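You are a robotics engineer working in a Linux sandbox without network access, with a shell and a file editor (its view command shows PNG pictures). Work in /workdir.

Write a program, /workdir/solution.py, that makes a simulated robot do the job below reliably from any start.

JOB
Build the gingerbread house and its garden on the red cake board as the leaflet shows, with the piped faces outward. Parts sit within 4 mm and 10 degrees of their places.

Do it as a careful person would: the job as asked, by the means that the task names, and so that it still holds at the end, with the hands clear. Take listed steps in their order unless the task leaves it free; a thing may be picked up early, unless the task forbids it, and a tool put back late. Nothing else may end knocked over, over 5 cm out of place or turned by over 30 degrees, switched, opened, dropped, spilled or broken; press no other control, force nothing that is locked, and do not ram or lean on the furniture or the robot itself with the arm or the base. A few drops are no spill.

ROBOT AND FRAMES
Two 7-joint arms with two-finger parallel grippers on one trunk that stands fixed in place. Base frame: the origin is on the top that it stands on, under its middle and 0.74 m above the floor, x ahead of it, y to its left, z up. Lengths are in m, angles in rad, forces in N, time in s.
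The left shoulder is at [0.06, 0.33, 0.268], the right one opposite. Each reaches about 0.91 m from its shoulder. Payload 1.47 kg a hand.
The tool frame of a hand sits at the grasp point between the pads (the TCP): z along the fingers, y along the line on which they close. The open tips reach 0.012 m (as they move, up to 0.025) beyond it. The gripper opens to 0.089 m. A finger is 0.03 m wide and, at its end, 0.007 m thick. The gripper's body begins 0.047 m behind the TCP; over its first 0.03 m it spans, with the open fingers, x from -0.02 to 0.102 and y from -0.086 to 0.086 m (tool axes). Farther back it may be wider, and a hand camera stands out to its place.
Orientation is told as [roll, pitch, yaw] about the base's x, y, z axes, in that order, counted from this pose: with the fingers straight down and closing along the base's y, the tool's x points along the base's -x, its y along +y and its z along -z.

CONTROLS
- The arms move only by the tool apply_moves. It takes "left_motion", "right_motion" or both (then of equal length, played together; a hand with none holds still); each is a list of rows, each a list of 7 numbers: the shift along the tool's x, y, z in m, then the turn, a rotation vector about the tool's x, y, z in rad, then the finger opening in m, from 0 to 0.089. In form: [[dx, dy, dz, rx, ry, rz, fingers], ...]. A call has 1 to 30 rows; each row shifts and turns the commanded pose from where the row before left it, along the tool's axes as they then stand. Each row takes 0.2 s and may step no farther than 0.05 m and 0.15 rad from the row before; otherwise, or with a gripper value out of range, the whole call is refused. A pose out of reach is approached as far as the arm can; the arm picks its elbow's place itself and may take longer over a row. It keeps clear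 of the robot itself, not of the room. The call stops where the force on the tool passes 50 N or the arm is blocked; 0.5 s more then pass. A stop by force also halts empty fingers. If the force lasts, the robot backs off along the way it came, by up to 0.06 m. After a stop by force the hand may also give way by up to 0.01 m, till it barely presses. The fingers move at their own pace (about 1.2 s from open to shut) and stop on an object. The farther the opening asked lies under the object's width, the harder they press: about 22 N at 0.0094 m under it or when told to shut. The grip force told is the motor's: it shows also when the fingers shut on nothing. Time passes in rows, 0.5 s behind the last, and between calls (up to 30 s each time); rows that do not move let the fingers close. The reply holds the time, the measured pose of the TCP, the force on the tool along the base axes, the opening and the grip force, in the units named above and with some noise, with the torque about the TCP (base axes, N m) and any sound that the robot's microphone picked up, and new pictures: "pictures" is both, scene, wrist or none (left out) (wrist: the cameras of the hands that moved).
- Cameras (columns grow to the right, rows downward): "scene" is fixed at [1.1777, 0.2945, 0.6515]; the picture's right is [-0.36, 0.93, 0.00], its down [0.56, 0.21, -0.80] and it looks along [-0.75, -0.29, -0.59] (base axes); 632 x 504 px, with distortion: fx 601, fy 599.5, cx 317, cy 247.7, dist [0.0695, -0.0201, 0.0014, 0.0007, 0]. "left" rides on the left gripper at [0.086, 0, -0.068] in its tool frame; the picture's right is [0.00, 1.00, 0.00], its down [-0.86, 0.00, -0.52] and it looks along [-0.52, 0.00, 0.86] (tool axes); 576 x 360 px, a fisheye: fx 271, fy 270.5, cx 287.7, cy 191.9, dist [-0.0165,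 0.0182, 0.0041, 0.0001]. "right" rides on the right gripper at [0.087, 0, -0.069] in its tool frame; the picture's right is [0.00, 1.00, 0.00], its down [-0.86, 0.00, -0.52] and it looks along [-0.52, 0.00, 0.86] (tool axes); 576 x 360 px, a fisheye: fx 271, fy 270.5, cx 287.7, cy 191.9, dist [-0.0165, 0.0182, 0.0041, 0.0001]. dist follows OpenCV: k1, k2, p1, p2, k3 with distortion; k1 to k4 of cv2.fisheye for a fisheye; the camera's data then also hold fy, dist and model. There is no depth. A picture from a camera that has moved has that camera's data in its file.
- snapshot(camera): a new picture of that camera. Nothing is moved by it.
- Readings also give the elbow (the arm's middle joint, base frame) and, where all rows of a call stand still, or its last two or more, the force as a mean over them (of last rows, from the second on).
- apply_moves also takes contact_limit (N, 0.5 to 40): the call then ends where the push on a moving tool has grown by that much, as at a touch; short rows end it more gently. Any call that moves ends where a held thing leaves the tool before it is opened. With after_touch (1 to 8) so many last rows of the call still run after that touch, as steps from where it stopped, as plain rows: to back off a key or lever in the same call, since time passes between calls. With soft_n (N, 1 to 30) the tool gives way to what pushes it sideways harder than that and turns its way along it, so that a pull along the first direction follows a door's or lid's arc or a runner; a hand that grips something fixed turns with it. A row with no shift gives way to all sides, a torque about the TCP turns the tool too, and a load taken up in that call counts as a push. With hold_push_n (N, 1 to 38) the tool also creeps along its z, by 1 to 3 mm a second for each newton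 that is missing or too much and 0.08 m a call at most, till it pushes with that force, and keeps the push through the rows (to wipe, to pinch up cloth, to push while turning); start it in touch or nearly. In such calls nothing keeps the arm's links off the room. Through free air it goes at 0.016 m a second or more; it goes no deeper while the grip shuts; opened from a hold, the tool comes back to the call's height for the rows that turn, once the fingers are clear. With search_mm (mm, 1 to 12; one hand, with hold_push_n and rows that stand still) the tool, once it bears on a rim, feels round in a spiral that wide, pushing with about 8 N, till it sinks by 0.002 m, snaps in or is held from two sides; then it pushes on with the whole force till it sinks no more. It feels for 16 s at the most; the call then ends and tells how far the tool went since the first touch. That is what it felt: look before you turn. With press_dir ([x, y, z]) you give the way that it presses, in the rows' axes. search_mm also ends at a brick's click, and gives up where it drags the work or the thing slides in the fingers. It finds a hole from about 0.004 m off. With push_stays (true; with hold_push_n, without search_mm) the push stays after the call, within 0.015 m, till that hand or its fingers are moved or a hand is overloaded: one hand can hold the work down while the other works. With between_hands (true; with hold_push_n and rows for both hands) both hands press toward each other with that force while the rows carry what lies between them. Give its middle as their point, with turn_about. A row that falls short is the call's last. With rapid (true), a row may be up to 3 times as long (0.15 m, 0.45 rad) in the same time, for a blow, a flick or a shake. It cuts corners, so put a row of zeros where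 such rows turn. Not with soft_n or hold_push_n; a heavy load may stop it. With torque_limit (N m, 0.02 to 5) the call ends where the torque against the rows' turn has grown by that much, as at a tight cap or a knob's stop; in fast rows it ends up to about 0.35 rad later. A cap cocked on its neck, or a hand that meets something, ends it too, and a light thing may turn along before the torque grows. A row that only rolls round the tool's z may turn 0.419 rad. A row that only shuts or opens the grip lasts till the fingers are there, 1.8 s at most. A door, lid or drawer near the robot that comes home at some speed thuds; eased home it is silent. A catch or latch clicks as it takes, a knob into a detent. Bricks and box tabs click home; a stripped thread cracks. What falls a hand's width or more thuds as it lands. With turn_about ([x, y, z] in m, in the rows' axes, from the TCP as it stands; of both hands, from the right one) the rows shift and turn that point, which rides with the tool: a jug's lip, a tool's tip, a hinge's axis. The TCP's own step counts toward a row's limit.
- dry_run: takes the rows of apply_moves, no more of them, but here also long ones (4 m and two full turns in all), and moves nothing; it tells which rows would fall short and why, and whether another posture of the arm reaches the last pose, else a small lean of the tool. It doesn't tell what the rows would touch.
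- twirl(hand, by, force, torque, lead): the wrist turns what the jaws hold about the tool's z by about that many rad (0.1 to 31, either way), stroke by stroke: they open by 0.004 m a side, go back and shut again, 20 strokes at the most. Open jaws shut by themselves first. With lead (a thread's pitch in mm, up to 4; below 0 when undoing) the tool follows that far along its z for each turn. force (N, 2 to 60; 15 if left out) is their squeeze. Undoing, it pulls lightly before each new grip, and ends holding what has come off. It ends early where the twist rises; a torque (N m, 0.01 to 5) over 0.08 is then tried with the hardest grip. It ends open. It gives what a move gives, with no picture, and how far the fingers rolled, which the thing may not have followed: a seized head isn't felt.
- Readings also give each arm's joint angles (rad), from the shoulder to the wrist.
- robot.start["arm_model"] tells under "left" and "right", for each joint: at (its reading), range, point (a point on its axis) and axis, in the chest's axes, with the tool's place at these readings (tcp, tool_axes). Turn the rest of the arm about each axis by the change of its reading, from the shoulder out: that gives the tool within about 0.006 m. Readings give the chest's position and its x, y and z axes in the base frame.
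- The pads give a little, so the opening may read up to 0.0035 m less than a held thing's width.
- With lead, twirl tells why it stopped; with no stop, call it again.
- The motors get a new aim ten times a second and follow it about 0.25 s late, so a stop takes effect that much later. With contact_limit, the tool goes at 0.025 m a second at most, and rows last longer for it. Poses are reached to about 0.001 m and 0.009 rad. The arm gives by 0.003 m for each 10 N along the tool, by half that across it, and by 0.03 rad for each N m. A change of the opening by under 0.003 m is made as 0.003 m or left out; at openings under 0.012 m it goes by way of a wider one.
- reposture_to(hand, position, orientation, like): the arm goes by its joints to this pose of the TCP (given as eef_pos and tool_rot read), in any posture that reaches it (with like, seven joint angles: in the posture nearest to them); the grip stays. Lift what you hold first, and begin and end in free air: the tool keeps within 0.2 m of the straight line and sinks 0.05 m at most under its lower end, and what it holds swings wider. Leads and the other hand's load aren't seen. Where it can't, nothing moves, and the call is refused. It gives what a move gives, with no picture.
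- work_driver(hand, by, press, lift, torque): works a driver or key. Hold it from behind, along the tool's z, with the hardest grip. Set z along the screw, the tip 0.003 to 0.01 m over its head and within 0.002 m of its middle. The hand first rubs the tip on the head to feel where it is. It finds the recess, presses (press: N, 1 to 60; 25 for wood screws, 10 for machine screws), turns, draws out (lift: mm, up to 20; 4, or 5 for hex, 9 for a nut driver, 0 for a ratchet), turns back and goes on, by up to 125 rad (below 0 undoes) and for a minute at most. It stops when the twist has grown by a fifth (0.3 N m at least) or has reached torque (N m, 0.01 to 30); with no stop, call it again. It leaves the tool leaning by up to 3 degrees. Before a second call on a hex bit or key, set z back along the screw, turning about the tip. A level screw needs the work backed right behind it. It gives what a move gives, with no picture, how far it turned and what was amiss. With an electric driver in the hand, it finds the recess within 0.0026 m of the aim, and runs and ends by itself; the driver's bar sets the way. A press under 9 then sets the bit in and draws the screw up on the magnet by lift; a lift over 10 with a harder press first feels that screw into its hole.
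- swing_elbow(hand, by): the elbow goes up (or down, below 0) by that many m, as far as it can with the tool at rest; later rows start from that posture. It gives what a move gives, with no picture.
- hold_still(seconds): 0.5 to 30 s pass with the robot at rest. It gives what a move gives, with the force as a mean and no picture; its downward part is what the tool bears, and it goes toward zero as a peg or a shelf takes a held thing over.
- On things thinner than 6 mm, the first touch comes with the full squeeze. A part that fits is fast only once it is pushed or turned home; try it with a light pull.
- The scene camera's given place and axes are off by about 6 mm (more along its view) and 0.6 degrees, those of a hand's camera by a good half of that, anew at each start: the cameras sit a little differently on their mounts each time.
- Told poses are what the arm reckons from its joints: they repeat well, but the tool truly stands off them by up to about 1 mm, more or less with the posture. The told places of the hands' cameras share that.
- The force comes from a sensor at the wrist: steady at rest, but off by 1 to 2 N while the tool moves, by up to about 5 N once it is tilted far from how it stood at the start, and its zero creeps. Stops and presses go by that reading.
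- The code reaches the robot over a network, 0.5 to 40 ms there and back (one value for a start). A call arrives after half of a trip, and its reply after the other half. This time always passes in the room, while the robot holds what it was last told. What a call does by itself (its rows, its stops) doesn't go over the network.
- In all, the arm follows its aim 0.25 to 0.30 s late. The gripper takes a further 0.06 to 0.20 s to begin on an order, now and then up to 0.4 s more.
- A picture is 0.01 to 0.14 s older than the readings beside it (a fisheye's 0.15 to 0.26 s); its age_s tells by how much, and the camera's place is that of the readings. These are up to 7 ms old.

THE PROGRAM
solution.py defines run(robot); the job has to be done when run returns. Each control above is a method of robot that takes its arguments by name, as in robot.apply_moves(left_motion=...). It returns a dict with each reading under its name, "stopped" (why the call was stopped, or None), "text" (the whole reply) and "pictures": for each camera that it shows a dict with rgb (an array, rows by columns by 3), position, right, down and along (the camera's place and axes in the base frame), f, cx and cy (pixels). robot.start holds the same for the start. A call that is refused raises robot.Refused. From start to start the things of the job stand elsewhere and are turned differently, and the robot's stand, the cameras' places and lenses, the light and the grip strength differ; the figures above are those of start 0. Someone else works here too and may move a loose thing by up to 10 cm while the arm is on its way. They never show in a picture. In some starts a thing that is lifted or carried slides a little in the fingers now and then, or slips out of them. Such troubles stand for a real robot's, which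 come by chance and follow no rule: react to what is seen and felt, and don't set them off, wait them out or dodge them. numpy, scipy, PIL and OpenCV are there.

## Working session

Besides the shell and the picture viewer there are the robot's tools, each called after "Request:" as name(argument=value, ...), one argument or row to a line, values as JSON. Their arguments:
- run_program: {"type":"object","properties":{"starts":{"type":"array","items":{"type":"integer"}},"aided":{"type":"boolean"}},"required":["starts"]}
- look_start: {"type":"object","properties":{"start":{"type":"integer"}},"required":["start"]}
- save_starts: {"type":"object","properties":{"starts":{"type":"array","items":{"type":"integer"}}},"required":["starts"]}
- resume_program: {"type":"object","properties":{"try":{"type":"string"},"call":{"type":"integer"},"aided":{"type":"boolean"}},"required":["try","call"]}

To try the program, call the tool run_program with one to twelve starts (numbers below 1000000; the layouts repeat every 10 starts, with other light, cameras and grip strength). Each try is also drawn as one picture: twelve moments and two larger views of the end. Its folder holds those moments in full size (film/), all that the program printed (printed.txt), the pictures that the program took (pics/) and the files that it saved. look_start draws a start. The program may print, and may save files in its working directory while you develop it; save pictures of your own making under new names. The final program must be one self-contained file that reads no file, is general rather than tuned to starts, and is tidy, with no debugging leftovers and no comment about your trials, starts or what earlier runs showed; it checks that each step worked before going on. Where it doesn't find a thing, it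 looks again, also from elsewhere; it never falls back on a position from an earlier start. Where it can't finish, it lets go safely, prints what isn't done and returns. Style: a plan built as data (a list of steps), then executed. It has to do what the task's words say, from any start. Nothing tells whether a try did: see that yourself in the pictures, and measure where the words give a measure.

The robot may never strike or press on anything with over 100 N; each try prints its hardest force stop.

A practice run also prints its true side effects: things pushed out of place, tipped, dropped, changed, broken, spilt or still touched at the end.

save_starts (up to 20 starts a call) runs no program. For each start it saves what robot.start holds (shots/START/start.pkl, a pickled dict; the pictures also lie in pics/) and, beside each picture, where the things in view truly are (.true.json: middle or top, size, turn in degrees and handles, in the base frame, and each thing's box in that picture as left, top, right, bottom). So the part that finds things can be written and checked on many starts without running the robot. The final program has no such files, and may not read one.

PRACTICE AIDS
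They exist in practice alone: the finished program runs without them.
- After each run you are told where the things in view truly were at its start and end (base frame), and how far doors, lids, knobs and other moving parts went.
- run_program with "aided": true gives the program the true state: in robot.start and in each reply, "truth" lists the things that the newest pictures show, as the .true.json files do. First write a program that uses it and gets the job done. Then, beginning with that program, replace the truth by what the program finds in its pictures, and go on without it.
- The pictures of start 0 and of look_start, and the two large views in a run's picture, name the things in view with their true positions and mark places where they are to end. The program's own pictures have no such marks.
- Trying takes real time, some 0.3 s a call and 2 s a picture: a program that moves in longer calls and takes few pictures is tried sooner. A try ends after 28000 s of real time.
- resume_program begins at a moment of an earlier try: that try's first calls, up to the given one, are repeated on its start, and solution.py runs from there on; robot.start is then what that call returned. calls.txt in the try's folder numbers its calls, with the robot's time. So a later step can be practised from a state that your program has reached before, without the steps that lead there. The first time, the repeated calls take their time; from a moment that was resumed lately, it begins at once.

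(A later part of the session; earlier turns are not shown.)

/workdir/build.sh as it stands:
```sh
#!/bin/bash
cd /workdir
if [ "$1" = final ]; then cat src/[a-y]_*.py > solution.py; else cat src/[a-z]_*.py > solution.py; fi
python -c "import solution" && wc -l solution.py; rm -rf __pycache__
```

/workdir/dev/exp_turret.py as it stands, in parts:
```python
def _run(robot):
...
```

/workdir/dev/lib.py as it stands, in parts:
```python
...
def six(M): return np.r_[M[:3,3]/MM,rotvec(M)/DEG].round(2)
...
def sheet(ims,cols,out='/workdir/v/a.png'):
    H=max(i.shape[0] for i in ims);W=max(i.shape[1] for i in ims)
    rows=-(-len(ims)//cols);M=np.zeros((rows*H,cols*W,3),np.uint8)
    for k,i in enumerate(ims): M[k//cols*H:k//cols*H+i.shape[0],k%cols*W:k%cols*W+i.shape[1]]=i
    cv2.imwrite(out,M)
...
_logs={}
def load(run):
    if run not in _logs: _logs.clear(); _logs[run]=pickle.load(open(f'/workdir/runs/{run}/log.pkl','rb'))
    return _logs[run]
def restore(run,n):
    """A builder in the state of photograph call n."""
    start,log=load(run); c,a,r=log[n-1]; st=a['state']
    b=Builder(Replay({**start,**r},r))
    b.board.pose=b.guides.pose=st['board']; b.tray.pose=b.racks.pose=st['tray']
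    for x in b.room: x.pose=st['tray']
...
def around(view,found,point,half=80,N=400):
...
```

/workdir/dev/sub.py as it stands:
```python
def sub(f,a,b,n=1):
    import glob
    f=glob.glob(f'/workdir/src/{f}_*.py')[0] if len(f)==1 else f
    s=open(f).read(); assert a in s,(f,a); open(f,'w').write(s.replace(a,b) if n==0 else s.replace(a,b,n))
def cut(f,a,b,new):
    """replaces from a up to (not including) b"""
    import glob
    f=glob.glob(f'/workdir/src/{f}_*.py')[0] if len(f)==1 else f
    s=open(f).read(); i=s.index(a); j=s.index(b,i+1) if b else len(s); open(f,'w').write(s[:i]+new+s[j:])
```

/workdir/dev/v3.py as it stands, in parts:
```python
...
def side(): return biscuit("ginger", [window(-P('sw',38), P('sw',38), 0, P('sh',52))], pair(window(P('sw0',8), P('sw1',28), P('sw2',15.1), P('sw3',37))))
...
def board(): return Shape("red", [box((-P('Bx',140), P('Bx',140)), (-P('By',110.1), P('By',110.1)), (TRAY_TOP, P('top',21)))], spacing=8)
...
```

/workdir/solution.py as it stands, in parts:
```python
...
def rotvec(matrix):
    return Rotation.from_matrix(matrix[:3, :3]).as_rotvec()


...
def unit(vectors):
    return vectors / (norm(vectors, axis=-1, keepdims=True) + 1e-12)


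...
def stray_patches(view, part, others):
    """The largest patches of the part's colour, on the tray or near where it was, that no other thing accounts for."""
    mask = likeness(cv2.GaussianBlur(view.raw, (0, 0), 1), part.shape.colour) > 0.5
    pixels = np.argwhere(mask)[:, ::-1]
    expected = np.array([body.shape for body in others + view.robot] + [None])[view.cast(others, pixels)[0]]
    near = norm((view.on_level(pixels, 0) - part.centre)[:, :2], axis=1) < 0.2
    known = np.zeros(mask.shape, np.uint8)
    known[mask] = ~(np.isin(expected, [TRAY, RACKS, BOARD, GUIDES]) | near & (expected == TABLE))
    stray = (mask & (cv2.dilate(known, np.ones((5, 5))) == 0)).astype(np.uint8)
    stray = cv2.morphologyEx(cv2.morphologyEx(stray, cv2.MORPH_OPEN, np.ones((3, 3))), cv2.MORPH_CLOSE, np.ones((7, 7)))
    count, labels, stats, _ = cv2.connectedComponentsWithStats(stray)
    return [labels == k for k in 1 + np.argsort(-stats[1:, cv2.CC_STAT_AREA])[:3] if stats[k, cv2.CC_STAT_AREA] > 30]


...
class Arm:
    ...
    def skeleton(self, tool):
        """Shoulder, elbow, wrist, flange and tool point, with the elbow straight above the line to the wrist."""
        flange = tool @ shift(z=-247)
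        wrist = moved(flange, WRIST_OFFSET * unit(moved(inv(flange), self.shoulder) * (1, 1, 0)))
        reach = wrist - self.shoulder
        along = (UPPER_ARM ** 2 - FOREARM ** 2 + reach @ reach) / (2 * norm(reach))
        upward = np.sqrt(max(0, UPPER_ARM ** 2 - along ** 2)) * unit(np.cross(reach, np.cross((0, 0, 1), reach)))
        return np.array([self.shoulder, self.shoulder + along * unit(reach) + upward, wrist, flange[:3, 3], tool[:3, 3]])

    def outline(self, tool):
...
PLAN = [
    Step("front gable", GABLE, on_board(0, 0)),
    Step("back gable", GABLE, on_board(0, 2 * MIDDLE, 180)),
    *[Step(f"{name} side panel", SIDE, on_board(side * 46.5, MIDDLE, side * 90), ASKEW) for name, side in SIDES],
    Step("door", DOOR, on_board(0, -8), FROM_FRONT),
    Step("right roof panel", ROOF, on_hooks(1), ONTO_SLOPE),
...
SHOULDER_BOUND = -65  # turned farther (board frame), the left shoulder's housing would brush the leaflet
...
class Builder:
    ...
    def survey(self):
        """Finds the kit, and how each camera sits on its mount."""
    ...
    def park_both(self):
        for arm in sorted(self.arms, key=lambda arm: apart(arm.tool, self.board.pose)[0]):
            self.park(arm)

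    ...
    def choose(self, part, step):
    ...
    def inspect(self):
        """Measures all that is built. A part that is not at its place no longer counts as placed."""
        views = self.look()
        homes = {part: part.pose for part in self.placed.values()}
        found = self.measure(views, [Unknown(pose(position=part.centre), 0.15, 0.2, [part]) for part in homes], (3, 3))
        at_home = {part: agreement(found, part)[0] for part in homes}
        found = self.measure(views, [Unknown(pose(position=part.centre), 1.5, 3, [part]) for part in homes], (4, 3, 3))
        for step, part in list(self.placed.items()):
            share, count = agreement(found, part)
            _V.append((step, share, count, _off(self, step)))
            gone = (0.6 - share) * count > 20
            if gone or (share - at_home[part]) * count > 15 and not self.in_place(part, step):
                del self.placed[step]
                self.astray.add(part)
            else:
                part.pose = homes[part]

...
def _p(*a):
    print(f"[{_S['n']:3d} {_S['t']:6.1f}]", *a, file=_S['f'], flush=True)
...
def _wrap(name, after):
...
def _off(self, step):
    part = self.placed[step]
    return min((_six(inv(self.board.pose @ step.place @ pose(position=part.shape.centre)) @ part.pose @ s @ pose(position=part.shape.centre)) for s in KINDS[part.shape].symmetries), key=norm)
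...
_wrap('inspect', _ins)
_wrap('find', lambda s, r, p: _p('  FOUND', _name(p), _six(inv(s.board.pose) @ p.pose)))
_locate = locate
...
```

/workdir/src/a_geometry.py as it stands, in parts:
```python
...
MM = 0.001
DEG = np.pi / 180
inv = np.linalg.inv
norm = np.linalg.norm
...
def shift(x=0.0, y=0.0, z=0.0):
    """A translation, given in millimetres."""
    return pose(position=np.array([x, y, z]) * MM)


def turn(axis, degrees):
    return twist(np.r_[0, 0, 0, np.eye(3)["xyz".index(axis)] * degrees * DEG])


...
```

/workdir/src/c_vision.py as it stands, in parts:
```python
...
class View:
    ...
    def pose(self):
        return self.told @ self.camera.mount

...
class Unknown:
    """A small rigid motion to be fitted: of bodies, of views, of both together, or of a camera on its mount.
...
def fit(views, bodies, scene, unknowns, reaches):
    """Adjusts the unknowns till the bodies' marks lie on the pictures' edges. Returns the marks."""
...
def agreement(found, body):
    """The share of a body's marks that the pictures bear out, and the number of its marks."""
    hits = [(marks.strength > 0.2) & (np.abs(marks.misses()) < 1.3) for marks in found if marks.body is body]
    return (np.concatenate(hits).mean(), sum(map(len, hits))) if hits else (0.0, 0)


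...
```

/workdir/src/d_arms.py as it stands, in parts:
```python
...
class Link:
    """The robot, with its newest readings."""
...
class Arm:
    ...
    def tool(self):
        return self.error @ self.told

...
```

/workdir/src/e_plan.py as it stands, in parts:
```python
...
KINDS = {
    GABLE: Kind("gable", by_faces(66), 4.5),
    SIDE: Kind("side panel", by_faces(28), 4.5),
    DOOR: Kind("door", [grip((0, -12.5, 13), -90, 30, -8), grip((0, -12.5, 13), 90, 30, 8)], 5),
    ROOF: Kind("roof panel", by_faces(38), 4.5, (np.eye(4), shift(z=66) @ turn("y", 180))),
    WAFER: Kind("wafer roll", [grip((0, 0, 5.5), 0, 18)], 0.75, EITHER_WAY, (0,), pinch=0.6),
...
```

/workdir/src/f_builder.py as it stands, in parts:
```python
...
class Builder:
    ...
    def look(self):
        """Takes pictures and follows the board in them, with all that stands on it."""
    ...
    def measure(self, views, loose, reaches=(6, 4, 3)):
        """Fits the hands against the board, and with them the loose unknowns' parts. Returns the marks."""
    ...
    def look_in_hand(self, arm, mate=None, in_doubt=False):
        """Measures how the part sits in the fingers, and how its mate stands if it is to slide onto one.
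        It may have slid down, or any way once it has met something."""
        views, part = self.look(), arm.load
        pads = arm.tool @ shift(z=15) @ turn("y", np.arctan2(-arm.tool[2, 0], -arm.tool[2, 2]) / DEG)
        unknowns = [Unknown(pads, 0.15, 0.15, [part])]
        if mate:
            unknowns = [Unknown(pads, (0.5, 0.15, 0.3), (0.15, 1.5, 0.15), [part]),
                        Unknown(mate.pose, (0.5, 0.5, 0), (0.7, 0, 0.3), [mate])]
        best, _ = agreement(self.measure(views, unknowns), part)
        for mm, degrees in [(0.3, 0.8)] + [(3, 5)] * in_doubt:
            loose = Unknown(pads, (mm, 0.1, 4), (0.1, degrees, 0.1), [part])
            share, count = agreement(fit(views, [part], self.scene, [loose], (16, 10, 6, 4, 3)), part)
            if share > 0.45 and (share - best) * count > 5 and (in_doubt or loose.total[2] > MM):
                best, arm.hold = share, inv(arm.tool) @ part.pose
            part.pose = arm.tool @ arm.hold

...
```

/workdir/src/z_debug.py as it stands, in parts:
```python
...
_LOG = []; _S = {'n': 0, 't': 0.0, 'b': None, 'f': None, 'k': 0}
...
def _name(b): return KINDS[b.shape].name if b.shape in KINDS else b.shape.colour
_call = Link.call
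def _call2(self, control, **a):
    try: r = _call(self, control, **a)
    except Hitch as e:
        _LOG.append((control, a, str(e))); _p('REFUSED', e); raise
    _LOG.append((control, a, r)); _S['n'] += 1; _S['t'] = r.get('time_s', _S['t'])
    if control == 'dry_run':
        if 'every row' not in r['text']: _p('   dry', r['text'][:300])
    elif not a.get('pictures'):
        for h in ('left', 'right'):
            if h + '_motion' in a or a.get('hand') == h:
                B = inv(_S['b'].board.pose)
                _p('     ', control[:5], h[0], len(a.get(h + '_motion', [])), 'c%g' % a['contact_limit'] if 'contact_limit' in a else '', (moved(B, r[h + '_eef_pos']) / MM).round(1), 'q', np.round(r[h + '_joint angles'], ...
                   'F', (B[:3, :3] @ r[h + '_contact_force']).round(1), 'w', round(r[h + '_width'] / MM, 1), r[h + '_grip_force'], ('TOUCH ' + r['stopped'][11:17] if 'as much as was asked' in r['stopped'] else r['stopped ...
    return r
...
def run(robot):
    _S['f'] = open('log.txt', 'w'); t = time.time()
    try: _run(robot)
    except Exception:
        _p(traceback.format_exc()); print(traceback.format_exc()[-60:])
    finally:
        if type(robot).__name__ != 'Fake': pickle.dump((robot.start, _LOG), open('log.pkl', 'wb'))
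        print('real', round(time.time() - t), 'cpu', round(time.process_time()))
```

View /workdir/v/a.png

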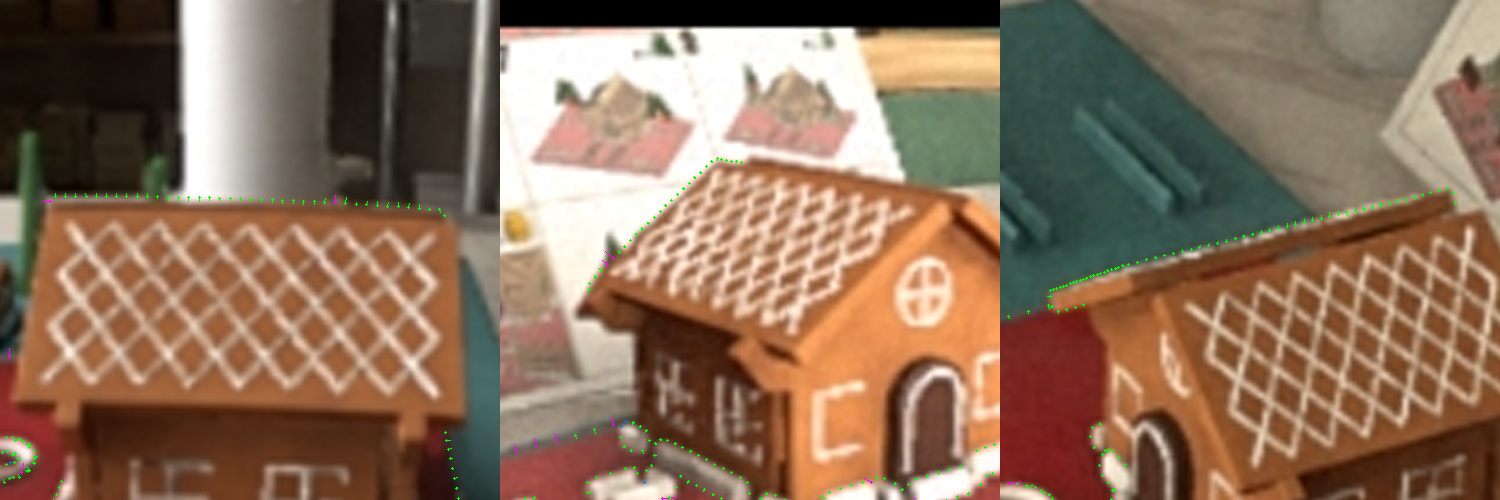

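```bash
cd /workdir/dev && cat > t.py <<'EOF'
from lib import *
import re
for f in sorted(glob.glob('/workdir/runs/03*/log.txt')+glob.glob('/workdir/runs/028*/log.txt')):
    run=f.split('/')[-2]
    if run=='034_start127': continue
    ns=[]
    for l in open(f):
        m=re.match(r'\[ *(\d+).*wide \[(.*)\] ([\d.]+)/',l)
        if m:
            x=[float(t) for t in m[2].split()]
            if (x[2]>2.5 or abs(x[4])>2) and float(m[3])>.45: ns.append(int(m[1]))
    for n in sorted(set(ns)):
        b=restore(run,n); arm=[a for a in b.arms if a.load][0]; part=arm.load; s,log=load(run)
        views=b.look(); h0=arm.hold.copy()
        pads = arm.tool @ shift(z=15) @ turn("y", np.arctan2(-arm.tool[2, 0], -arm.tool[2, 2]) / DEG)
        a0=agreement(b.measure(views,[Unknown(pads,.15,.15,[part])]),part)[0]; p0=part.pose; out='%s %d %s %.2f'%(run[:3]+run[9:].rjust(4),n,KINDS[part.shape].name[:6],a0)
        th=log[n-1][2].get('truth')
        for mm,deg,re_ in ((.3,.8,(16,10,6,4,3)),(1.5,4,(4,3,3))):
            loose = Unknown(pads, (mm, 0.1, 4), (0.1, deg, 0.1), [part])
            a=agreement(fit(views,[part],b.scene,[loose],re_),part)
            out+=' | %s %.2f/%d'%(six(inv(pads)@part.pose@inv(p0)@pads)[[0,2,4]].round(1),*a)
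            if th:
                bt=[t for t in th if 'board' in t['name']][0]; d=np.r_[np.array(bt['centre'][:2])-b.board.pose[:2,3],0]
                t=min(th,key=lambda t:norm(t['centre']-part.centre)); e=(part.centre+d-t['centre'])@pads[:3,:3]/MM
                if norm(e)<9: out+=' e%.1f'%e[0]
        print(re.sub(' +',' ',out),flush=True)
EOF
python t.py
```

```text
028 60 107 side p 0.44 | [ 0. 1.9 -0.1] 0.35/23 e-1.3 | [-0.8 3.3 -3. ] 0.54/24 e-2.6
028 61 280 forked 0.59 | [-0. 3.9 -0.2] 0.82/127 e0.0 | [-0. 4.2 -0.6] 0.83/128 e-0.1
028 61 466 yellow 0.84 | [ 0. -0.3 0.2] 0.91/34 | [ 0.2 -1.2 3.7] 0.89/36
028 64 42 gable 0.66 | [-0.2 8.6 -1.3] 0.72/286 e-1.6 | [-0.4 9.5 -2. ] 0.75/287 e-2.1
028 64 108 side p 0.51 | [0.2 5. 0.2] 0.87/152 e-0.4 | [0.4 5. 0.2] 0.88/153 e-0.2
028 64 136 door 0.72 | [ 0.2 8.1 -0.2] 0.46/84 e0.3 | [-0.8 8.6 0.2] 0.47/85 e-0.7
028 64 480 purple 0.29 | [ 0.2 -2.8 -0.1] 0.35/17 e0.6 | [-0. -0.6 -3.8] 0.55/22 e-0.2
028 65 86 side p 0.76 | [ 0. 1. -0.7] 0.82/34 e-0.2 | [-0. 1.5 -2.2] 0.93/29 e-0.5
028 65 136 door 0.68 | [-0.2 -0.1 0. ] 0.70/47 e-0.8 | [-0.7 0.1 0.5] 0.72/47 e-1.3
028 65 288 forked 0.61 | [0. 0.3 0.4] 0.66/83 e-1.0 | [-0.4 0.4 1.8] 0.70/82 e-1.1
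028 65 563 yellow 0.81 | [ 0. 0. -0.] 0.81/32 | [ 0. 0.1 -0.2] 0.82/33
028 70 100 side p 0.31 | [-0.5 19.7 0.4] 0.74/144 e0.2 | [-1.5 19.9 0.7] 0.78/144 e-0.7
028 70 338 pointe 0.58 | [-0.1 0.7 -1.1] 0.72/61 e-0.8 | [ 0. 0.6 -1.4] 0.67/57 e-0.9
028 70 407 pointe 0.34 | [ -0.1 -15.1 -1.3] 0.63/68 e-0.4 | [ 0.9 -15.9 -2.2] 0.61/56 e0.0
028 70 415 pointe 0.68 | [-0.1 0. -1. ] 0.69/67 e-0.8 | [-0.1 0.1 -1.5] 0.71/68 e-0.9
028 70 420 pointe 0.55 | [-0.1 -0. -0.5] 0.59/68 e-0.5 | [-0.2 0. -0.8] 0.62/68 e-0.7
028 70 429 pointe 0.55 | [-0. 0.8 -0.2] 0.48/66 e-0.1 | [-0.5 0.6 -2.8] 0.68/66 e-1.6
028 70 511 pointe 0.52 | [ -0.4 -14.4 -3.6] 0.66/165 e-1.4 | [ 1.7 -15.3 -6.3] 0.77/181 e-1.1
028 70 520 pointe 0.37 | [ 0.1 -4.2 0.7] 0.45/77 e0.2 | [ 0.8 -4.4 2.6] 0.53/80 e1.7
028 70 522 pointe 0.53 | [-0.4 -0.5 -3. ] 0.66/159 e-0.4 | [-0.8 -0.7 -4.5] 0.62/158 e-1.2
028 70 527 pointe 0.53 | [-0.1 -0.3 -1.1] 0.53/83 e-0.4 | [ 1.6 -2.4 -3.4] 0.61/89 e0.7
028 70 529 pointe 0.53 | [0. 3.2 0.5] 0.65/164 e1.9 | [-0.8 3.3 1.6] 0.69/165 e1.3
028 70 532 pointe 0.55 | [-0.1 -4. -0.1] 0.64/99 e2.5 | [-0.2 -4. -0.2] 0.63/98 e2.4
028 70 609 pointe 0.26 | [ -0.1 -10.7 -0.9] 0.58/45 e-0.8 | [ 0.3 -11. -1.6] 0.55/49 e-0.7
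028 70 614 pointe 0.48 | [-0.1 0.6 -1. ] 0.63/43 e-1.6 | [-0.1 0.6 -1.4] 0.67/43 e-1.9
028 70 621 pointe 0.56 | [-0.1 0.3 -0.9] 0.59/46 e-1.7 | [ 0.7 -0.5 -1.8] 0.58/48 e-1.3
028 70 630 pointe 0.43 | [-0. 0.7 -0.9] 0.52/48 e-0.5 | [ 1.6 -1. -2.9] 0.53/51 e0.2
031 70 130 door 0.31 | [-0.1 4. 0.6] 0.57/83 e1.1 | [-1.9 3.9 4.6] 0.72/83 e-0.7
031 70 151 roof p 0.57 | [-0.4 4.8 -0.1] 0.60/187 e-1.5 | [-3.2 5.4 0.9] 0.66/182 e-4.0
031 79 139 door 0.68 | [-0.2 -0. 0.1] 0.67/43 e0.5 | [-1.2 0.3 1.7] 0.67/43 e-0.6
031 79 331 forked 0.75 | [ 0.1 -0.4 0.6] 0.80/88 e0.4 | [ 0.2 -0. 1.6] 0.83/83 e0.8
031 82 154 side p 0.44 | [-0. 5.2 -0.2] 0.67/134 e-1.9 | [ 1. 5.2 -0.8] 0.71/130 e-1.0
031 85 519 yellow 0.69 | [-0. -0.3 -0.2] 0.72/39 | [-0.1 -0.1 -0.3] 0.68/38
031 88 141 door 0.45 | [0.1 4. 0.6] 0.60/77 e-1.4 | [-0.8 3.8 5.3] 0.63/83 e-2.2
032 86 273 forked 0.80 | [-0. -0.7 0.3] 0.82/76 e0.2 | [-0.9 -0.7 1.9] 0.78/76 e-0.2
032 86 405 pointe 0.76 | [-0.1 0.3 0. ] 0.74/103 e0.3 | [-0.6 0.8 0.4] 0.75/104 e0.0Traceback (most recent call last):
  File "/workdir/dev/t.py", line 13, in <module>
    b=restore(run,n); arm=[a for a in b.arms if a.load][0]; part=arm.load; s,log=load(run)
  File "/workdir/dev/lib.py", line 38, in restore
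    start,log=load(run); c,a,r=log[n-1]; st=a['state']
                                            ~^^^^^^^^^
KeyError: 'state'
```

```bash
cd /workdir && ./lr 031_start70 148 162 | cut -c1-170; cd dev; cat > t2.py <<'EOF'
from lib import *
run,n=sys.argv[1],int(sys.argv[2])
b=restore(run,n); arm=[a for a in b.arms if a.load][0]; part=arm.load; s,log=load(run)
views=b.look()
pads = arm.tool @ shift(z=15) @ turn("y", np.arctan2(-arm.tool[2, 0], -arm.tool[2, 2]) / DEG)
f=b.measure(views,[Unknown(pads,.15,.15,[part])]); p0=part.pose
th=log[n-1][2].get('truth')
if th: t=min(th,key=lambda t:norm(t['centre']-part.centre)); print('true',(t['centre']-part.centre)@pads[:3,:3]/MM)
best=0
for init in [(0,z) for z in (0,4,8,12,16,20)]:
    part.pose=pads@shift(init[0],0,init[1])@inv(pads)@p0
    loose = Unknown(pads, (.3, 0.1, 4), (0.1, 2, 0.1), [part])
    f=fit(views,[part],b.scene,[loose],(10,6,4,3))
    print(init,six(inv(pads)@part.pose@inv(p0)@pads),[('%.2f/%d'%agreement([m for m in f if m.view is v],part)) for v in views])
    if agreement(f,part)[0]>best: best=agreement(f,part)[0]; ims=[around(v,f,part.centre,80,400) for v in views]
sheet(ims,3)
EOF
python t2.py 031_start70 151;
```

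```text
148 l 19 [7.6 43.4 158.4] F [0.5 -0.6 0.5] w 6.1 26.6 
150 l 6 c3 [8.1 42.3 130.4] F [0.4 -0.4 0.3] w 5.5 26.8 
151 fit [-0. 0.3 0.1 -0. -0. 0.2] | white:0.79/253,0.92/496,0.94/319 roof :0.50/80,0.66/62,0.57/42
151 wide [-0.4 0.1 4.8 -0. -0.1 0.] 0.60/187
152 l 8 c4 [4.9 42.3 119.3] F [0.6 -0.3 0.3] w 5.5 26.3 
154 l 1 [4.5 42.1 119.5] F [0.6 -0.3 0.9] w 12.0 0.1 
155 l 1 [4.5 42.1 119.5] F [0.6 -0.3 0.8] w 12.0 0.0 
156 l 7 [-24.7 41.9 141.3] F [0.9 -0.5 0.5] w 12.0 0.1 
157 l 20 [249.4 49.3 177.7] F [0.2 -0.1 -0.2] w 88.7 0.0 
158 l 2 c3 [250.6 50.2 170.7] F [0.1 -0.2 0.4] w 88.7 0.0 
159 repos l 0 [250.6 50.3 170.7] F [0.1 0.1 0.3] w 88.7 0.0 
160 fit [-0.1 0.1 -0. -0.1 -0.1 0.] | white:0.79/507,0.92/493,0.88/383 gable:0.71/21,0.90/58,0.95/37
160 fit [-0.4 0.7 -0.6 -0.5 -0.4 -0.2] | white:0.80/506,0.92/496,0.89/382 gable:0.90/21,0.93/58,0.95/37
160 INSPECT gab:0.93/116/1.1/1 gab:0.94/130/0.8/1 sid:0.89/27/1.0/2 sid:0.82/73/1.0/1 doo:0.72/87/1.3/3 roo:0.94/518/2.1/0
160 PLACED right roof panel
160 STEP left roof panel
161 move left [0. 0. 76.7 180. 0. 0.] [0. 0. 0. 0. 0. 0.]
162 repos l 0 [250.6 50.6 170.7] F [0.1 -0.1 0.2] w 88.7 0.1 
true [1.37 0.23 3.44]
(0, 0) [-0.35  0.14  4.83  0.   -0.21  0.04] ['0.50/86', '0.90/60', '0.37/41']
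(0, 4) [-0.35  0.13  4.94 -0.   -0.35  0.03] ['0.51/86', '0.92/60', '0.37/41']
(0, 8) [-0.39  0.13  5.08 -0.   -0.54  0.03] ['0.56/86', '0.92/60', '0.36/42']
(0, 12) [-0.42  0.12  5.12 -0.01 -0.58  0.02] ['0.55/86', '0.90/60', '0.36/42']
(0, 16) [-0.57  0.13  5.35 -0.02 -0.84  0.04] ['0.56/86', '0.87/60', '0.31/42']
(0, 20) [-0.71  0.14  5.64 -0.03 -1.1   0.04] ['0.55/86', '0.86/59', '0.25/40']
```

View /workdir/v/a.png

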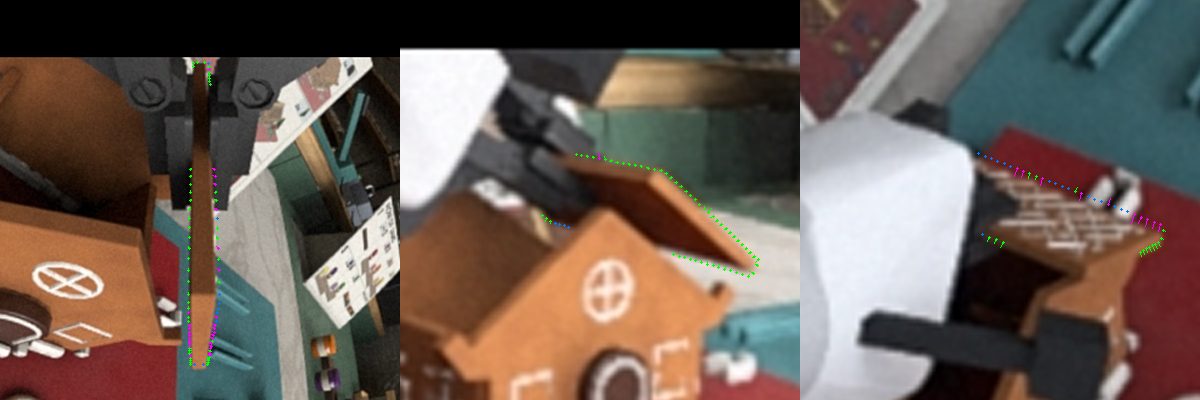

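```bash
cd /workdir/dev && python - <<'EOF'
s=open('t.py').read()
s=s.replace("(1.5,4,(4,3,3))","(.3,4,(4,3,3))").replace("if (x[2]>2.5 or abs(x[4])>2) and float(m[3])>.45: ns","if x[2]>1.5 and abs(x[0])<.7 and float(m[3])>.45: ns")
s=s.replace("if run=='034_start127'","if run in('034_start127','032_start87','032_start97')").replace("for n in sorted(set(ns)):","for n in sorted(set(ns))[:4 if run!='028_start70' else 1]:")
open('t.py','w').write(s)
EOF
python t.py
```

```text
028 60 213 wafer 0.48 | [0. 2.3 0.1] 0.76/80 e-0.6 | [0. 2.3 0.2] 0.78/80 e-0.6
028 61 280 forked 0.59 | [-0. 3.9 -0.2] 0.82/127 e0.0 | [-0. 4.2 -0.6] 0.83/128 e-0.1
028 61 315 pointe 0.73 | [-0. 1.9 0.4] 0.76/201 e-0.8 | [-0.2 1.9 0.6] 0.76/202 e-0.9
028 64 42 gable 0.66 | [-0.2 8.6 -1.3] 0.72/286 e-1.6 | [-0.4 9.5 -2. ] 0.75/287 e-2.1
028 64 108 side p 0.51 | [0.2 5. 0.2] 0.87/152 e-0.4 | [0.3 5. 0.2] 0.88/153 e-0.3
028 64 136 door 0.72 | [ 0.2 8.1 -0.2] 0.46/84 e0.3 | [ 0. 8.4 -0.8] 0.49/83 e0.1
028 70 100 side p 0.31 | [-0.5 19.7 0.4] 0.74/144 e0.2 | [-1. 20. -0.1] 0.77/144 e-0.4
031 70 130 door 0.31 | [-0.1 4. 0.6] 0.57/83 e1.1 | [-0.1 3.5 3. ] 0.67/83 e1.1
031 70 151 roof p 0.57 | [-0.4 4.8 -0.1] 0.60/187 e-1.5 | [-0.7 4.9 -0.2] 0.60/188 e-1.8
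031 82 154 side p 0.44 | [-0. 5.2 -0.2] 0.67/134 e-1.9 | [ 0.2 5.3 -0.3] 0.66/132 e-1.7
031 82 188 door 0.73 | [-0.1 0.1 0.2] 0.69/48 e-0.7 | [-0.1 -0. 1.4] 0.72/46 e-0.7
031 88 92 side p 0.67 | [ 0. 2.1 -0.4] 0.94/33 e-0.2 | [-0. 2.2 -1.1] 0.88/32 e-0.4
031 88 141 door 0.45 | [0.1 4. 0.6] 0.60/77 e-1.4 | [0.2 3.6 4. ] 0.63/81 e-1.3
031 88 491 purple 0.30 | [ 0.1 2.5 -0.2] 0.55/31 e0.5 | [ 0. 3. -1.3] 0.58/31 e0.2
032 81 279 forked 0.74 | [ 0. 1.9 -0.2] 0.86/145 e-0.9 | [ 0.1 1.9 -0.2] 0.86/145 e-0.9
032 83 285 forked 0.70 | [-0. 1.6 -0.2] 0.75/117 e-0.1 | [-0. 1.7 -0.3] 0.76/117 e-0.1
032 89 110 side p 0.55 | [ 0. 3.7 -0. ] 0.73/131 e-0.8 | [ 0. 3.7 -0.1] 0.73/131 e-0.8
032 89 285 forked 0.71 | [-0. 1.7 -0.4] 0.74/135 e0.6 | [-0. 1.8 -0.6] 0.73/137 e0.6
032 90 277 forked 0.66 | [-0.1 2. -0.8] 0.77/123 e-0.1 | [-0.2 2.2 -1.2] 0.79/123 e-0.2
032 90 279 forked 0.77 | [-0.1 1.9 -0.3] 0.80/126 e0.2 | [-0.1 1.9 -0.9] 0.79/126 e0.0
032 91 67 gable 0.40 | [0.5 7.4 0.2] 0.80/284 e0.0 | [0.8 7.4 0. ] 0.84/282 e0.2
032 91 90 side p 0.58 | [-0.2 4.8 -0.3] 0.89/177 e-0.6 | [-0.2 4.9 -0.4] 0.90/177 e-0.7
032 92 86 side p 0.74 | [ 0.1 2.2 -0.1] 0.83/188 e-1.0 | [ 0.1 2.2 -0.2] 0.84/188 e-0.9
032 92 184 roof p 0.58 | [0.3 7.4 0.7] 0.92/178 e-2.4 | [0.5 7.4 0.8] 0.92/178 e-2.1
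032 92 471 purple 0.46 | [-0.1 1.7 -0.2] 0.95/40 | [-0.1 1.8 -1. ] 0.97/40
032 98 43 gable 0.73 | [0.1 2.2 0.4] 0.79/292 e0.0 | [0.2 2.1 0.5] 0.81/291 e0.1
032 98 214 wafer 0.45 | [ 0. 3. -0.4] 0.70/84 e-0.7 | [ 0.1 3.2 -0.7] 0.75/84 e-0.6
033 100 46 gable 0.64 | [-0.1 7. -0.4] 0.83/292 | [-0.2 7.3 -0.3] 0.84/293
033 100 67 gable 0.25 | [-0.3 19. -0.1] 0.73/267 | [-0.4 19.1 -0.1] 0.76/265
033 100 92 side p 0.59 | [ 0.1 3.9 -0. ] 0.77/180 | [ 0.1 3.9 -0. ] 0.78/183
033 100 113 side p 0.65 | [0.3 2.8 0.3] 0.78/153 | [0.5 2.8 0.3] 0.79/152
033 101 139 door 0.67 | [ 0.1 8.2 -0. ] 0.46/112 | [-0.1 8.5 -0.4] 0.47/110
033 101 389 pointe 0.81 | [0.1 1.6 0.4] 0.81/75 | [0.1 1.7 0.5] 0.82/76
033 102 189 door 0.57 | [-0.1 -0.1 0. ] 0.56/57 | [-0.2 -0. 0.2] 0.57/58
033 102 231 roof p 0.38 | [ 0.3 14.3 4.7] 0.85/225 | [ 1. 14.2 6.8] 0.88/230
033 102 284 wafer 0.61 | [0.2 1.9 0.1] 0.85/109 | [0.3 1.9 0.1] 0.90/112
033 103 107 side p 0.58 | [-0.4 6.4 -0.4] 0.83/138 | [-0.7 6.6 -0.7] 0.86/137
033 103 139 door 0.51 | [-0.1 -0. 0.2] 0.54/54 | [-0.2 -0.2 2. ] 0.54/54
033 104 84 side p 0.57 | [-0.1 6.7 -0.7] 0.88/155 | [-0.2 6.8 -1.2] 0.87/156
033 105 143 door 0.60 | [-0. 0.3 0.1] 0.61/57 | [-0.1 0.2 0.7] 0.63/57
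033 107 268 forked 0.56 | [-0. 2.5 -0.6] 0.78/146 | [ 0. 2.5 -1. ] 0.76/148
033 108 93 side p 0.72 | [ 0. 2.4 -0.4] 0.93/43 | [-0. 2.5 -1. ] 0.98/42
033 108 142 door 0.42 | [0.1 2.4 0.5] 0.65/75 | [-0. 2.3 1.2] 0.66/76
033 108 412 fence 0.39 | [ 0.1 4.4 -0.7] 0.91/168 | [ 0.1 4.4 -1.1] 0.90/168
033 116 185 roof p 0.51 | [-0.2 12.3 0. ] 0.94/188 | [-0.4 12.4 0.1] 0.94/188
033 117 241 wafer 0.76 | [ 0.1 1.9 -0.2] 0.86/112 | [ 0.2 1.9 -0.3] 0.85/112
034 105 67 gable 0.32 | [ 0.2 12.7 0.4] 0.79/288 | [ 0.3 12.7 0.4] 0.79/289
034 110 269 forked 0.54 | [0.1 3.1 0.5] 0.76/157 | [0.2 3.2 0.7] 0.77/154
034 110 320 forked 0.53 | [-0. 7.2 -0.3] 0.82/123 | [-0.1 7.3 -0.5] 0.81/124
034 111 144 door 0.45 | [-0.2 0.1 0. ] 0.45/62 | [-0.3 0.2 -1. ] 0.44/63
034 113 107 side p 0.61 | [-0. 3.4 0.2] 0.84/124 | [-0. 3.3 0.4] 0.82/125
034 118 65 gable 0.22 | [ 0.2 12.1 0.6] 0.71/304 | [ 0.4 12.2 0.7] 0.70/300
034 120 108 side p 0.51 | [-0.3 3.7 -0.2] 0.80/127 | [-0.4 3.8 -0.3] 0.80/127
034 120 131 door 0.37 | [-0. 2.6 0.5] 0.73/83 | [-0.2 2.5 1.1] 0.75/83
034 120 211 wafer 0.50 | [-0.1 2.2 -0.2] 0.81/99 | [-0.2 2.2 -0.3] 0.81/99
034 126 113 side p 0.60 | [0.1 6.4 0.1] 0.85/131 | [0.1 6.5 0.1] 0.86/132
034 126 164 roof p 0.43 | [ 0.3 4.6 -0.7] 0.86/387 | [ 0.5 4.6 -0.9] 0.86/388
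```

```bash
cd /workdir/dev && cat > ed.py <<'EOF'
from sub import *
sub('f','''                best, arm.hold = share, inv(arm.tool) @ part.pose
''','''                fit(views, [part], self.scene, [Unknown(pads, (0.3, 0.1, 2), (0.1, 2, 0.1), [part])], (4, 3, 3))
                best, arm.hold = share, inv(arm.tool) @ part.pose
''')
sub('z','''    try: r = _call(self, control, **a)
''','''    _flush()
    try: r = _call(self, control, **a)
''')
sub('z','''_LOG.append((control, a, str(e))); ''','')
sub('z','''_call = Link.call
''','''def _flush():
    while _LOG:
        e = _LOG.pop(0)
        if _S['k']: pickle.dump(e, _S['k'])
_call = Link.call
''')
sub('z','''    try: _run(robot)
''','''    if type(robot).__name__ != 'Fake': _S['k'] = open('log.pkl', 'wb'); _LOG.append(robot.start)
    try: _run(robot)
''')
sub('z','''        if type(robot).__name__ != 'Fake': pickle.dump((robot.start, _LOG), open('log.pkl', 'wb'))
''','''        _flush()
        if _S['k']: _S['k'].close()
''')
sub('/workdir/dev/lib.py','''def load(run):
    if run not in _logs: _logs.clear(); _logs[run]=pickle.load(open(f'/workdir/runs/{run}/log.pkl','rb'))
''','''def load(run):
    if run not in _logs:
        _logs.clear(); f=open(f'/workdir/runs/{run}/log.pkl','rb'); x=pickle.load(f)
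        if not isinstance(x,tuple):
            x=(x,[])
            while f.peek(1): x[1].append(pickle.load(f))
        _logs[run]=x
''')
EOF
python ed.py; cd ..; ./lr 034_start119 455 466 | cut -c1-150;  ./lr 034_start119 483 500 | grep -E "FOUND|locate|move"; echo; ./lr 034_start105 494 499 | cut -c1-150; ./lr 034_start105 506 545 | grep -E "FOUND|locate|move"; grep -c leant runs/034*/log.txt | grep -v ':0'
```

```text
455 r 8 [-189.1 -196.3 149.6] F [0.4 -0.4 0.3] w 88.8 0.0 
456 fit [0. -0. -0. -0. -0. -0.] | white:0.87/382,0.92/401,0.96/511 gable:0.86/21,0.90/58,0.83/29
456 fit [-0.3 0.2 -0.3 -0.8 -0.4 -0.1] | white:0.88/373,0.91/402,0.96/509 gable:0.86/21,0.86/59,0.78/27
456 INSPECT gab:0.84/107/0.5/1 gab:0.76/80/1.5/4 sid:1.00/6/1.0/2 sid:0.79/56/1.0/1 doo:0.78/83/1.3/1 roo:0.94/681/1.6/0 roo:0.58/83/0.7/1 waf:0.73/82
456 PLACED back left drop
456 STEP back right drop
457 move right [-4.5 0. 35.1 173.9 0. 46.6] [0. 0. 0. 0. 0. 90.]
458 r 19 [172.4 -152.8 68.6] F [0.1 0.1 0.2] w 33.6 0.1 
459 r 1 c3 [172.1 -153.3 68.8] F [0.2 0.1 0.2] w 33.6 0.0 
460 fit [-0.2 0.4 -0. -0. 0. -0.5] | white:0.89/383,0.87/39,0.95/122 purpl:0.88/34,0.93/28,0.93/28
461 r 7 c3 [185.6 -154.9 45.4] F [-0.1 -0.2 0.4] w 33.6 0.1 
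462 r 1 [185.5 -154.9 45.3] F [0.1 -0.2 0.6] w 16.8 0.1 
463 r 1 [185.5 -154.9 45.3] F [0.1 -0.2 0.6] w 16.8 0.1 
464 r 1 [185.5 -154.9 45.3] F [0.1 -0.2 0.6] w 31.6 0.0 
465 r 1 [185.5 -154.9 45.3] F [0.1 -0.2 0.6] w 16.8 0.0 
466 r 1 [185.5 -154.9 45.3] F [0.1 -0.2 0.5] w 16.8 0.0 
493 locate 0.7 s 0.9166666666666666 [220.4 -157.1 9.8 -0.3 -0.2 -43.9]
495 locate 0.1 s 0.9333333333333333 [220.2 -157. 9.4 -0.1 -0.1 -42.6]
495 FOUND purple drop [220.2 -157. 9.4 -0.1 -0.1 -42.6]
498 move right [-3.2 -3.2 35.1 -151.2 -62.6 -40.5] [0. 0. 0. 0. 0. 45.]

494 l 7 c3 [250.5 -155.4 44.6] F [-0.1 0.2 0.6] w 33.6 0.1 
495 l 1 [250.5 -155.4 44.3] F [-0.1 0.1 0.6] w 19.1 7.8 
496 l 1 [250.5 -155.4 44.3] F [-0.2 0.2 0.7] w 19.1 7.6 
497 l 3 [250.5 -155.1 58.] F [-0.5 0.1 0.1] w 19.1 7.3 
498 l 15 [210.9 -142.7 117.2] F [-0.2 -0.9 0.3] w 15.6 0.0 stopped in row 6 (left hand): the held thing left the tool; the commanded pose is now the m
499 l 1 [211.1 -142.6 117.3] F [-0.1 -0.1 0.3] w 15.6 0.1 
516 locate 1.3 s 0.8586956521739131 [249.9 -155.6 9.6 -0.9 -0.6 -16.7]
518 locate 0.1 s 0.9375 [250.1 -156.2 9.3 -0.8 -1.2 -19.7]
518 FOUND yellow drop [250.1 -156.2 9.3 -0.8 -1.2 -19.7]
522 move left [0.4 -0.4 34.6 159.8 -66.2 21.] [0. 0. 0. 0. 0. 0.]
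```

```bash
cd /workdir/dev && cat > ed.py <<'EOF'
from sub import *
import glob
sub('f','''            _V.append((step, share, count, _off(self, step)))
''','')
cut('z','_V = []','_wrap(\'find\'','''_measure = Builder.measure
_V = []
def _measure2(s, views, loose, reaches=(6, 4, 3)):
    found = _measure(s, views, loose, reaches)
    if reaches == (4, 3, 3): _V[:] = [(k, *agreement(found, p), _off(s, k)) for k, p in s.placed.items()]
    return found
Builder.measure = _measure2
def _ins(s, f):
    _p('  INSPECT', ' '.join('%s:%.2f/%d/%.1f/%.0f' % (KINDS[k.shape].name[:3], a, n, norm(o[:3]), norm(o[3:])) for k, a, n, o in _V))
    for k, a, n, o in _V:
        if k not in s.placed: _p('AMISS', k.name, a, n, o); print('AMISS', _S['n'], k.name)
    _V.clear()
_wrap('inspect', _ins)
''')
for f in glob.glob('/workdir/src/*.py'):
    s=open(f).read().strip('\n')+'\n'
    open(f,'w').write(s if '/a_' in f else '\n\n'+s)
EOF
python ed.py; cd ..; ./build.sh final; python -m pyflakes solution.py 2>&1 | head; python -m pycodestyle --max-line-length=120 solution.py 2>&1 | head -5; awk 'length>120{print FILENAME": "FNR": "length}' solution.py
python - <<'EOF'
import ast,re,collections
src=open('/workdir/solution.py').read(); t=ast.parse(src)
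names=collections.Counter(re.findall(r'[A-Za-z_]\w*',re.sub(r'#.*|"""[\s\S]*?"""','',src)))
for n in ast.walk(t):
    if isinstance(n,(ast.FunctionDef,ast.ClassDef)) and names[n.name]<2: print('unused def',n.name)
    if isinstance(n,ast.Name) and isinstance(n.ctx,ast.Store) and names[n.id]<2: print('unused name',n.id)
    if isinstance(n,ast.Attribute) and isinstance(n.ctx,ast.Store) and len(re.findall(r'\.'+n.attr+r'\b',src))<2: print('unused attr',n.attr)
    if isinstance(n,ast.FunctionDef):
        used={x.id for x in ast.walk(n) if isinstance(x,ast.Name) and isinstance(x.ctx,ast.Load)}
        st={x.id for x in ast.walk(n) if isinstance(x,ast.Name) and isinstance(x.ctx,ast.Store)}|{a.arg for a in n.args.args}
        if st-used-{'_','self'}: print(n.name,st-used-{'_','self'})
EOF
```

```text
1448 solution.py
python3.13: No module named pyflakes
python3.13: No module named pycodestyle
solution.py: 778: 121
stray_patches {'count'}
unused def run
```

```bash
cd /workdir/dev && cat > ed.py <<'EOF'
from sub import *
sub('c','count, labels, stats, _ = cv2','_, labels, stats, _ = cv2')
sub('d','''        return np.array([self.shoulder, self.shoulder + along * unit(reach) + upward, wrist, flange[:3, 3], tool[:3, 3]])
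''','''        elbow = self.shoulder + along * unit(reach) + upward
        return np.array([self.shoulder, elbow, wrist, flange[:3, 3], tool[:3, 3]])
''')
EOF
python ed.py; cd ..; ./build.sh; cat > dev/corners.txt <<'EOF'

def _run(robot):
    b = Builder(robot); _S['b'] = b; b.survey()
    home = [(x, inv(b.board.pose) @ x.pose) for x in b.scene]
    for u, v, a in product((-60, 60), (-20, 20), (-3, 3)):
        B = turn('z', a) @ shift(431, 55) @ turn('z', 45) @ shift(u, v)
        for x, p in home: x.pose = B @ p
        b.placed = {}; b.arms[0].bound = rotvec(B)[2] + SHOULDER_BOUND * DEG; out = ''
        _p('CORNER', u, v, a)
        for step in PLAN:
            free = [p for p in b.parts if p.shape is step.shape and p not in b.placed.values()]
            part = min(free, key=lambda body: round(norm(body.centre - (b.board.pose @ step.place)[:3, 3]), 2))
            _p('STEP', step.name)
            try:
                b.park_both(); n = _S['n']; m = b.choose(part, step); out += m.arm.side[0] + '%d ' % (_S['n'] - n)
            except Hitch as e: out += 'FAIL(%s) ' % step.name
            part.pose = b.board.pose @ step.place; b.placed[step] = part
        print(u, v, a, (B[:2, 3] / MM).round(), out)
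EOF
cat dev/corners.txt >> solution.py; python - <<'EOF'
import numpy as np
for x,y,a in [(0.458,0.094,44.6),(0.417,0.03,43.6),(0.414,0.028,47),(0.42,0.032,44.3),(0.462,0.085,45.2),(0.444,0.07,43.1),(0.451,0.049,45.4),(0.391,0.023,43),(0.437,0.067,46.4),(0.426,0.045,44.6)]:
    z=(x+1j*y)*np.exp(-1j*np.radians(a))-(.431+.055j)*np.exp(-1j*np.pi/4); print(round(z.real*1e3),round(z.imag*1e3),round(a-45,1),end=' | ')
EOF
```

```text
1549 solution.py
48 11 -0.4 | -21 0 -1.4 | -41 -18 2 | -21 -5 -0.7 | 42 -2 0.2 | 28 14 -1.9 | 8 -21 0.4 | -42 16 -2 | 6 -4 1.4 | -9 -1 -0.4 | 
```

Request:
run_program(
  starts=[9],
  aided=true,
)

```text
start 9: the program ran to its end; ended at 728 s after 497 calls; force stops 0; side effects: none; picture: runs/035_start9/film.png
truly, at the start (base frame, m): red cake board middle [0.426, 0.045, 0.02], turned 45.0 degrees; gingerbread gable middle [0.185, -0.045, 0.058], turned 45.0 degrees; gingerbread gable middle [0.52, 0.285, 0.058], turned 45.0 degrees; gingerbread roof panel middle [0.23, -0.091, 0.043], turned 45.0 degrees; gingerbread roof panel middle [0.565, 0.238, 0.043], turned 45.0 degrees; gingerbread side panel middle [0.297, -0.117, 0.036], turned 45.0 degrees; gingerbread side panel middle [0.589, 0.171, 0.036], turned 45.0 degrees; chocolate door middle [0.156, -0.165, 0.033], turned 45.0 degrees; forked tree biscuit middle [0.226, -0.187, 0.043], turned 45.0 degrees; pointed tree biscuit middle [0.279, -0.226, 0.052], turned 45.0 degrees; gingerbread fence middle [0.346, -0.16, 0.026], turned 45.0 degrees; forked tree biscuit middle [0.661, 0.241, 0.043], turned 45.0 degrees; pointed tree biscuit middle [0.699, 0.188, 0.052], turned 45.0 degrees; gingerbread fence middle [0.631, 0.121, 0.026], turned 45.0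 degrees; wafer roll middle [0.542, -0.073, 0.019], turned -45.0 degrees; yellow fruit drop middle [0.399, -0.199, 0.021], turned 45.0 degrees
truly, at the end (base frame, m): red cake board middle [0.426, 0.045, 0.02], turned 45.0 degrees; gingerbread gable middle [0.185, -0.045, 0.058], turned 45.0 degrees; gingerbread gable middle [0.52, 0.285, 0.058], turned 45.0 degrees; gingerbread roof panel middle [0.23, -0.091, 0.043], turned 45.0 degrees; gingerbread roof panel middle [0.565, 0.238, 0.043], turned 45.0 degrees; gingerbread side panel middle [0.297, -0.117, 0.036], turned 45.0 degrees; gingerbread side panel middle [0.589, 0.171, 0.036], turned 45.0 degrees; chocolate door middle [0.156, -0.165, 0.033], turned 45.0 degrees; forked tree biscuit middle [0.226, -0.187, 0.043], turned 45.0 degrees; pointed tree biscuit middle [0.279, -0.226, 0.052], turned 45.0 degrees; gingerbread fence middle [0.346, -0.16, 0.026], turned 45.0 degrees; forked tree biscuit middle [0.661, 0.241, 0.043], turned 45.0 degrees; pointed tree biscuit middle [0.699, 0.188, 0.052], turned 45.0 degrees; gingerbread fence middle [0.631, 0.121, 0.026], turned 45.0 degrees; wafer roll middle [0.542, -0.073, 0.019], turned -45.0 degrees; yellow fruit drop middle [0.399, -0.199, 0.021], turned 45.0 degrees
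@ 60 choose
-60 -20 -3 [402. -23.] l2 l2 l5 l2 FAIL(door) l2 l2 r1 l16 l2 l4 l2 r1 l2 r1 r1 r1 l2 
@ 124 choose
-60 -20 3 [402.  20.] l2 l2 r1 l2 FAIL(door) l2 l2 r2 l5 l2 l5 l2 r2 l2 r2 l2 r2 l2 
@ 191 choose
-60 20 -3 [375.   7.] l2 l2 l5 l2 FAIL(door) l2 l2 r1 l5 l2 l9 l2 r2 l2 r2 l2 r1 l2 
-60 20 3 [373.  46.] l2 l2 r1 l2 l11 l2 l2 r1 l5 l2 l5 l2 r1 l2 r1 r1 r1 l2 
60 -20 -3 [491.  58.] r2 l2 r2 l2 l6 l2 l2 r2 l4 l2 l4 l2 r2 l2 r2 r2 r2 l4 
60 -20 3 [483. 109.] r2 l2 r2 l2 r2 l2 l2 r2 r2 l2 r2 l2 r2 l2 r2 l5 r2 l5 
60 20 -3 [464.  87.] r2 l2 r2 l2 l2 l2 l2 r2 l6 l2 l6 l2 r2 l2 r2 r2 r2 l6 
60 20 3 [453. 135.] r2 l2 r2 l2 r2 l2 l2 r2 r2 l2 r2 l2 r2 l2 r2 l4 r2 l2 
real 630 cpu 71
```

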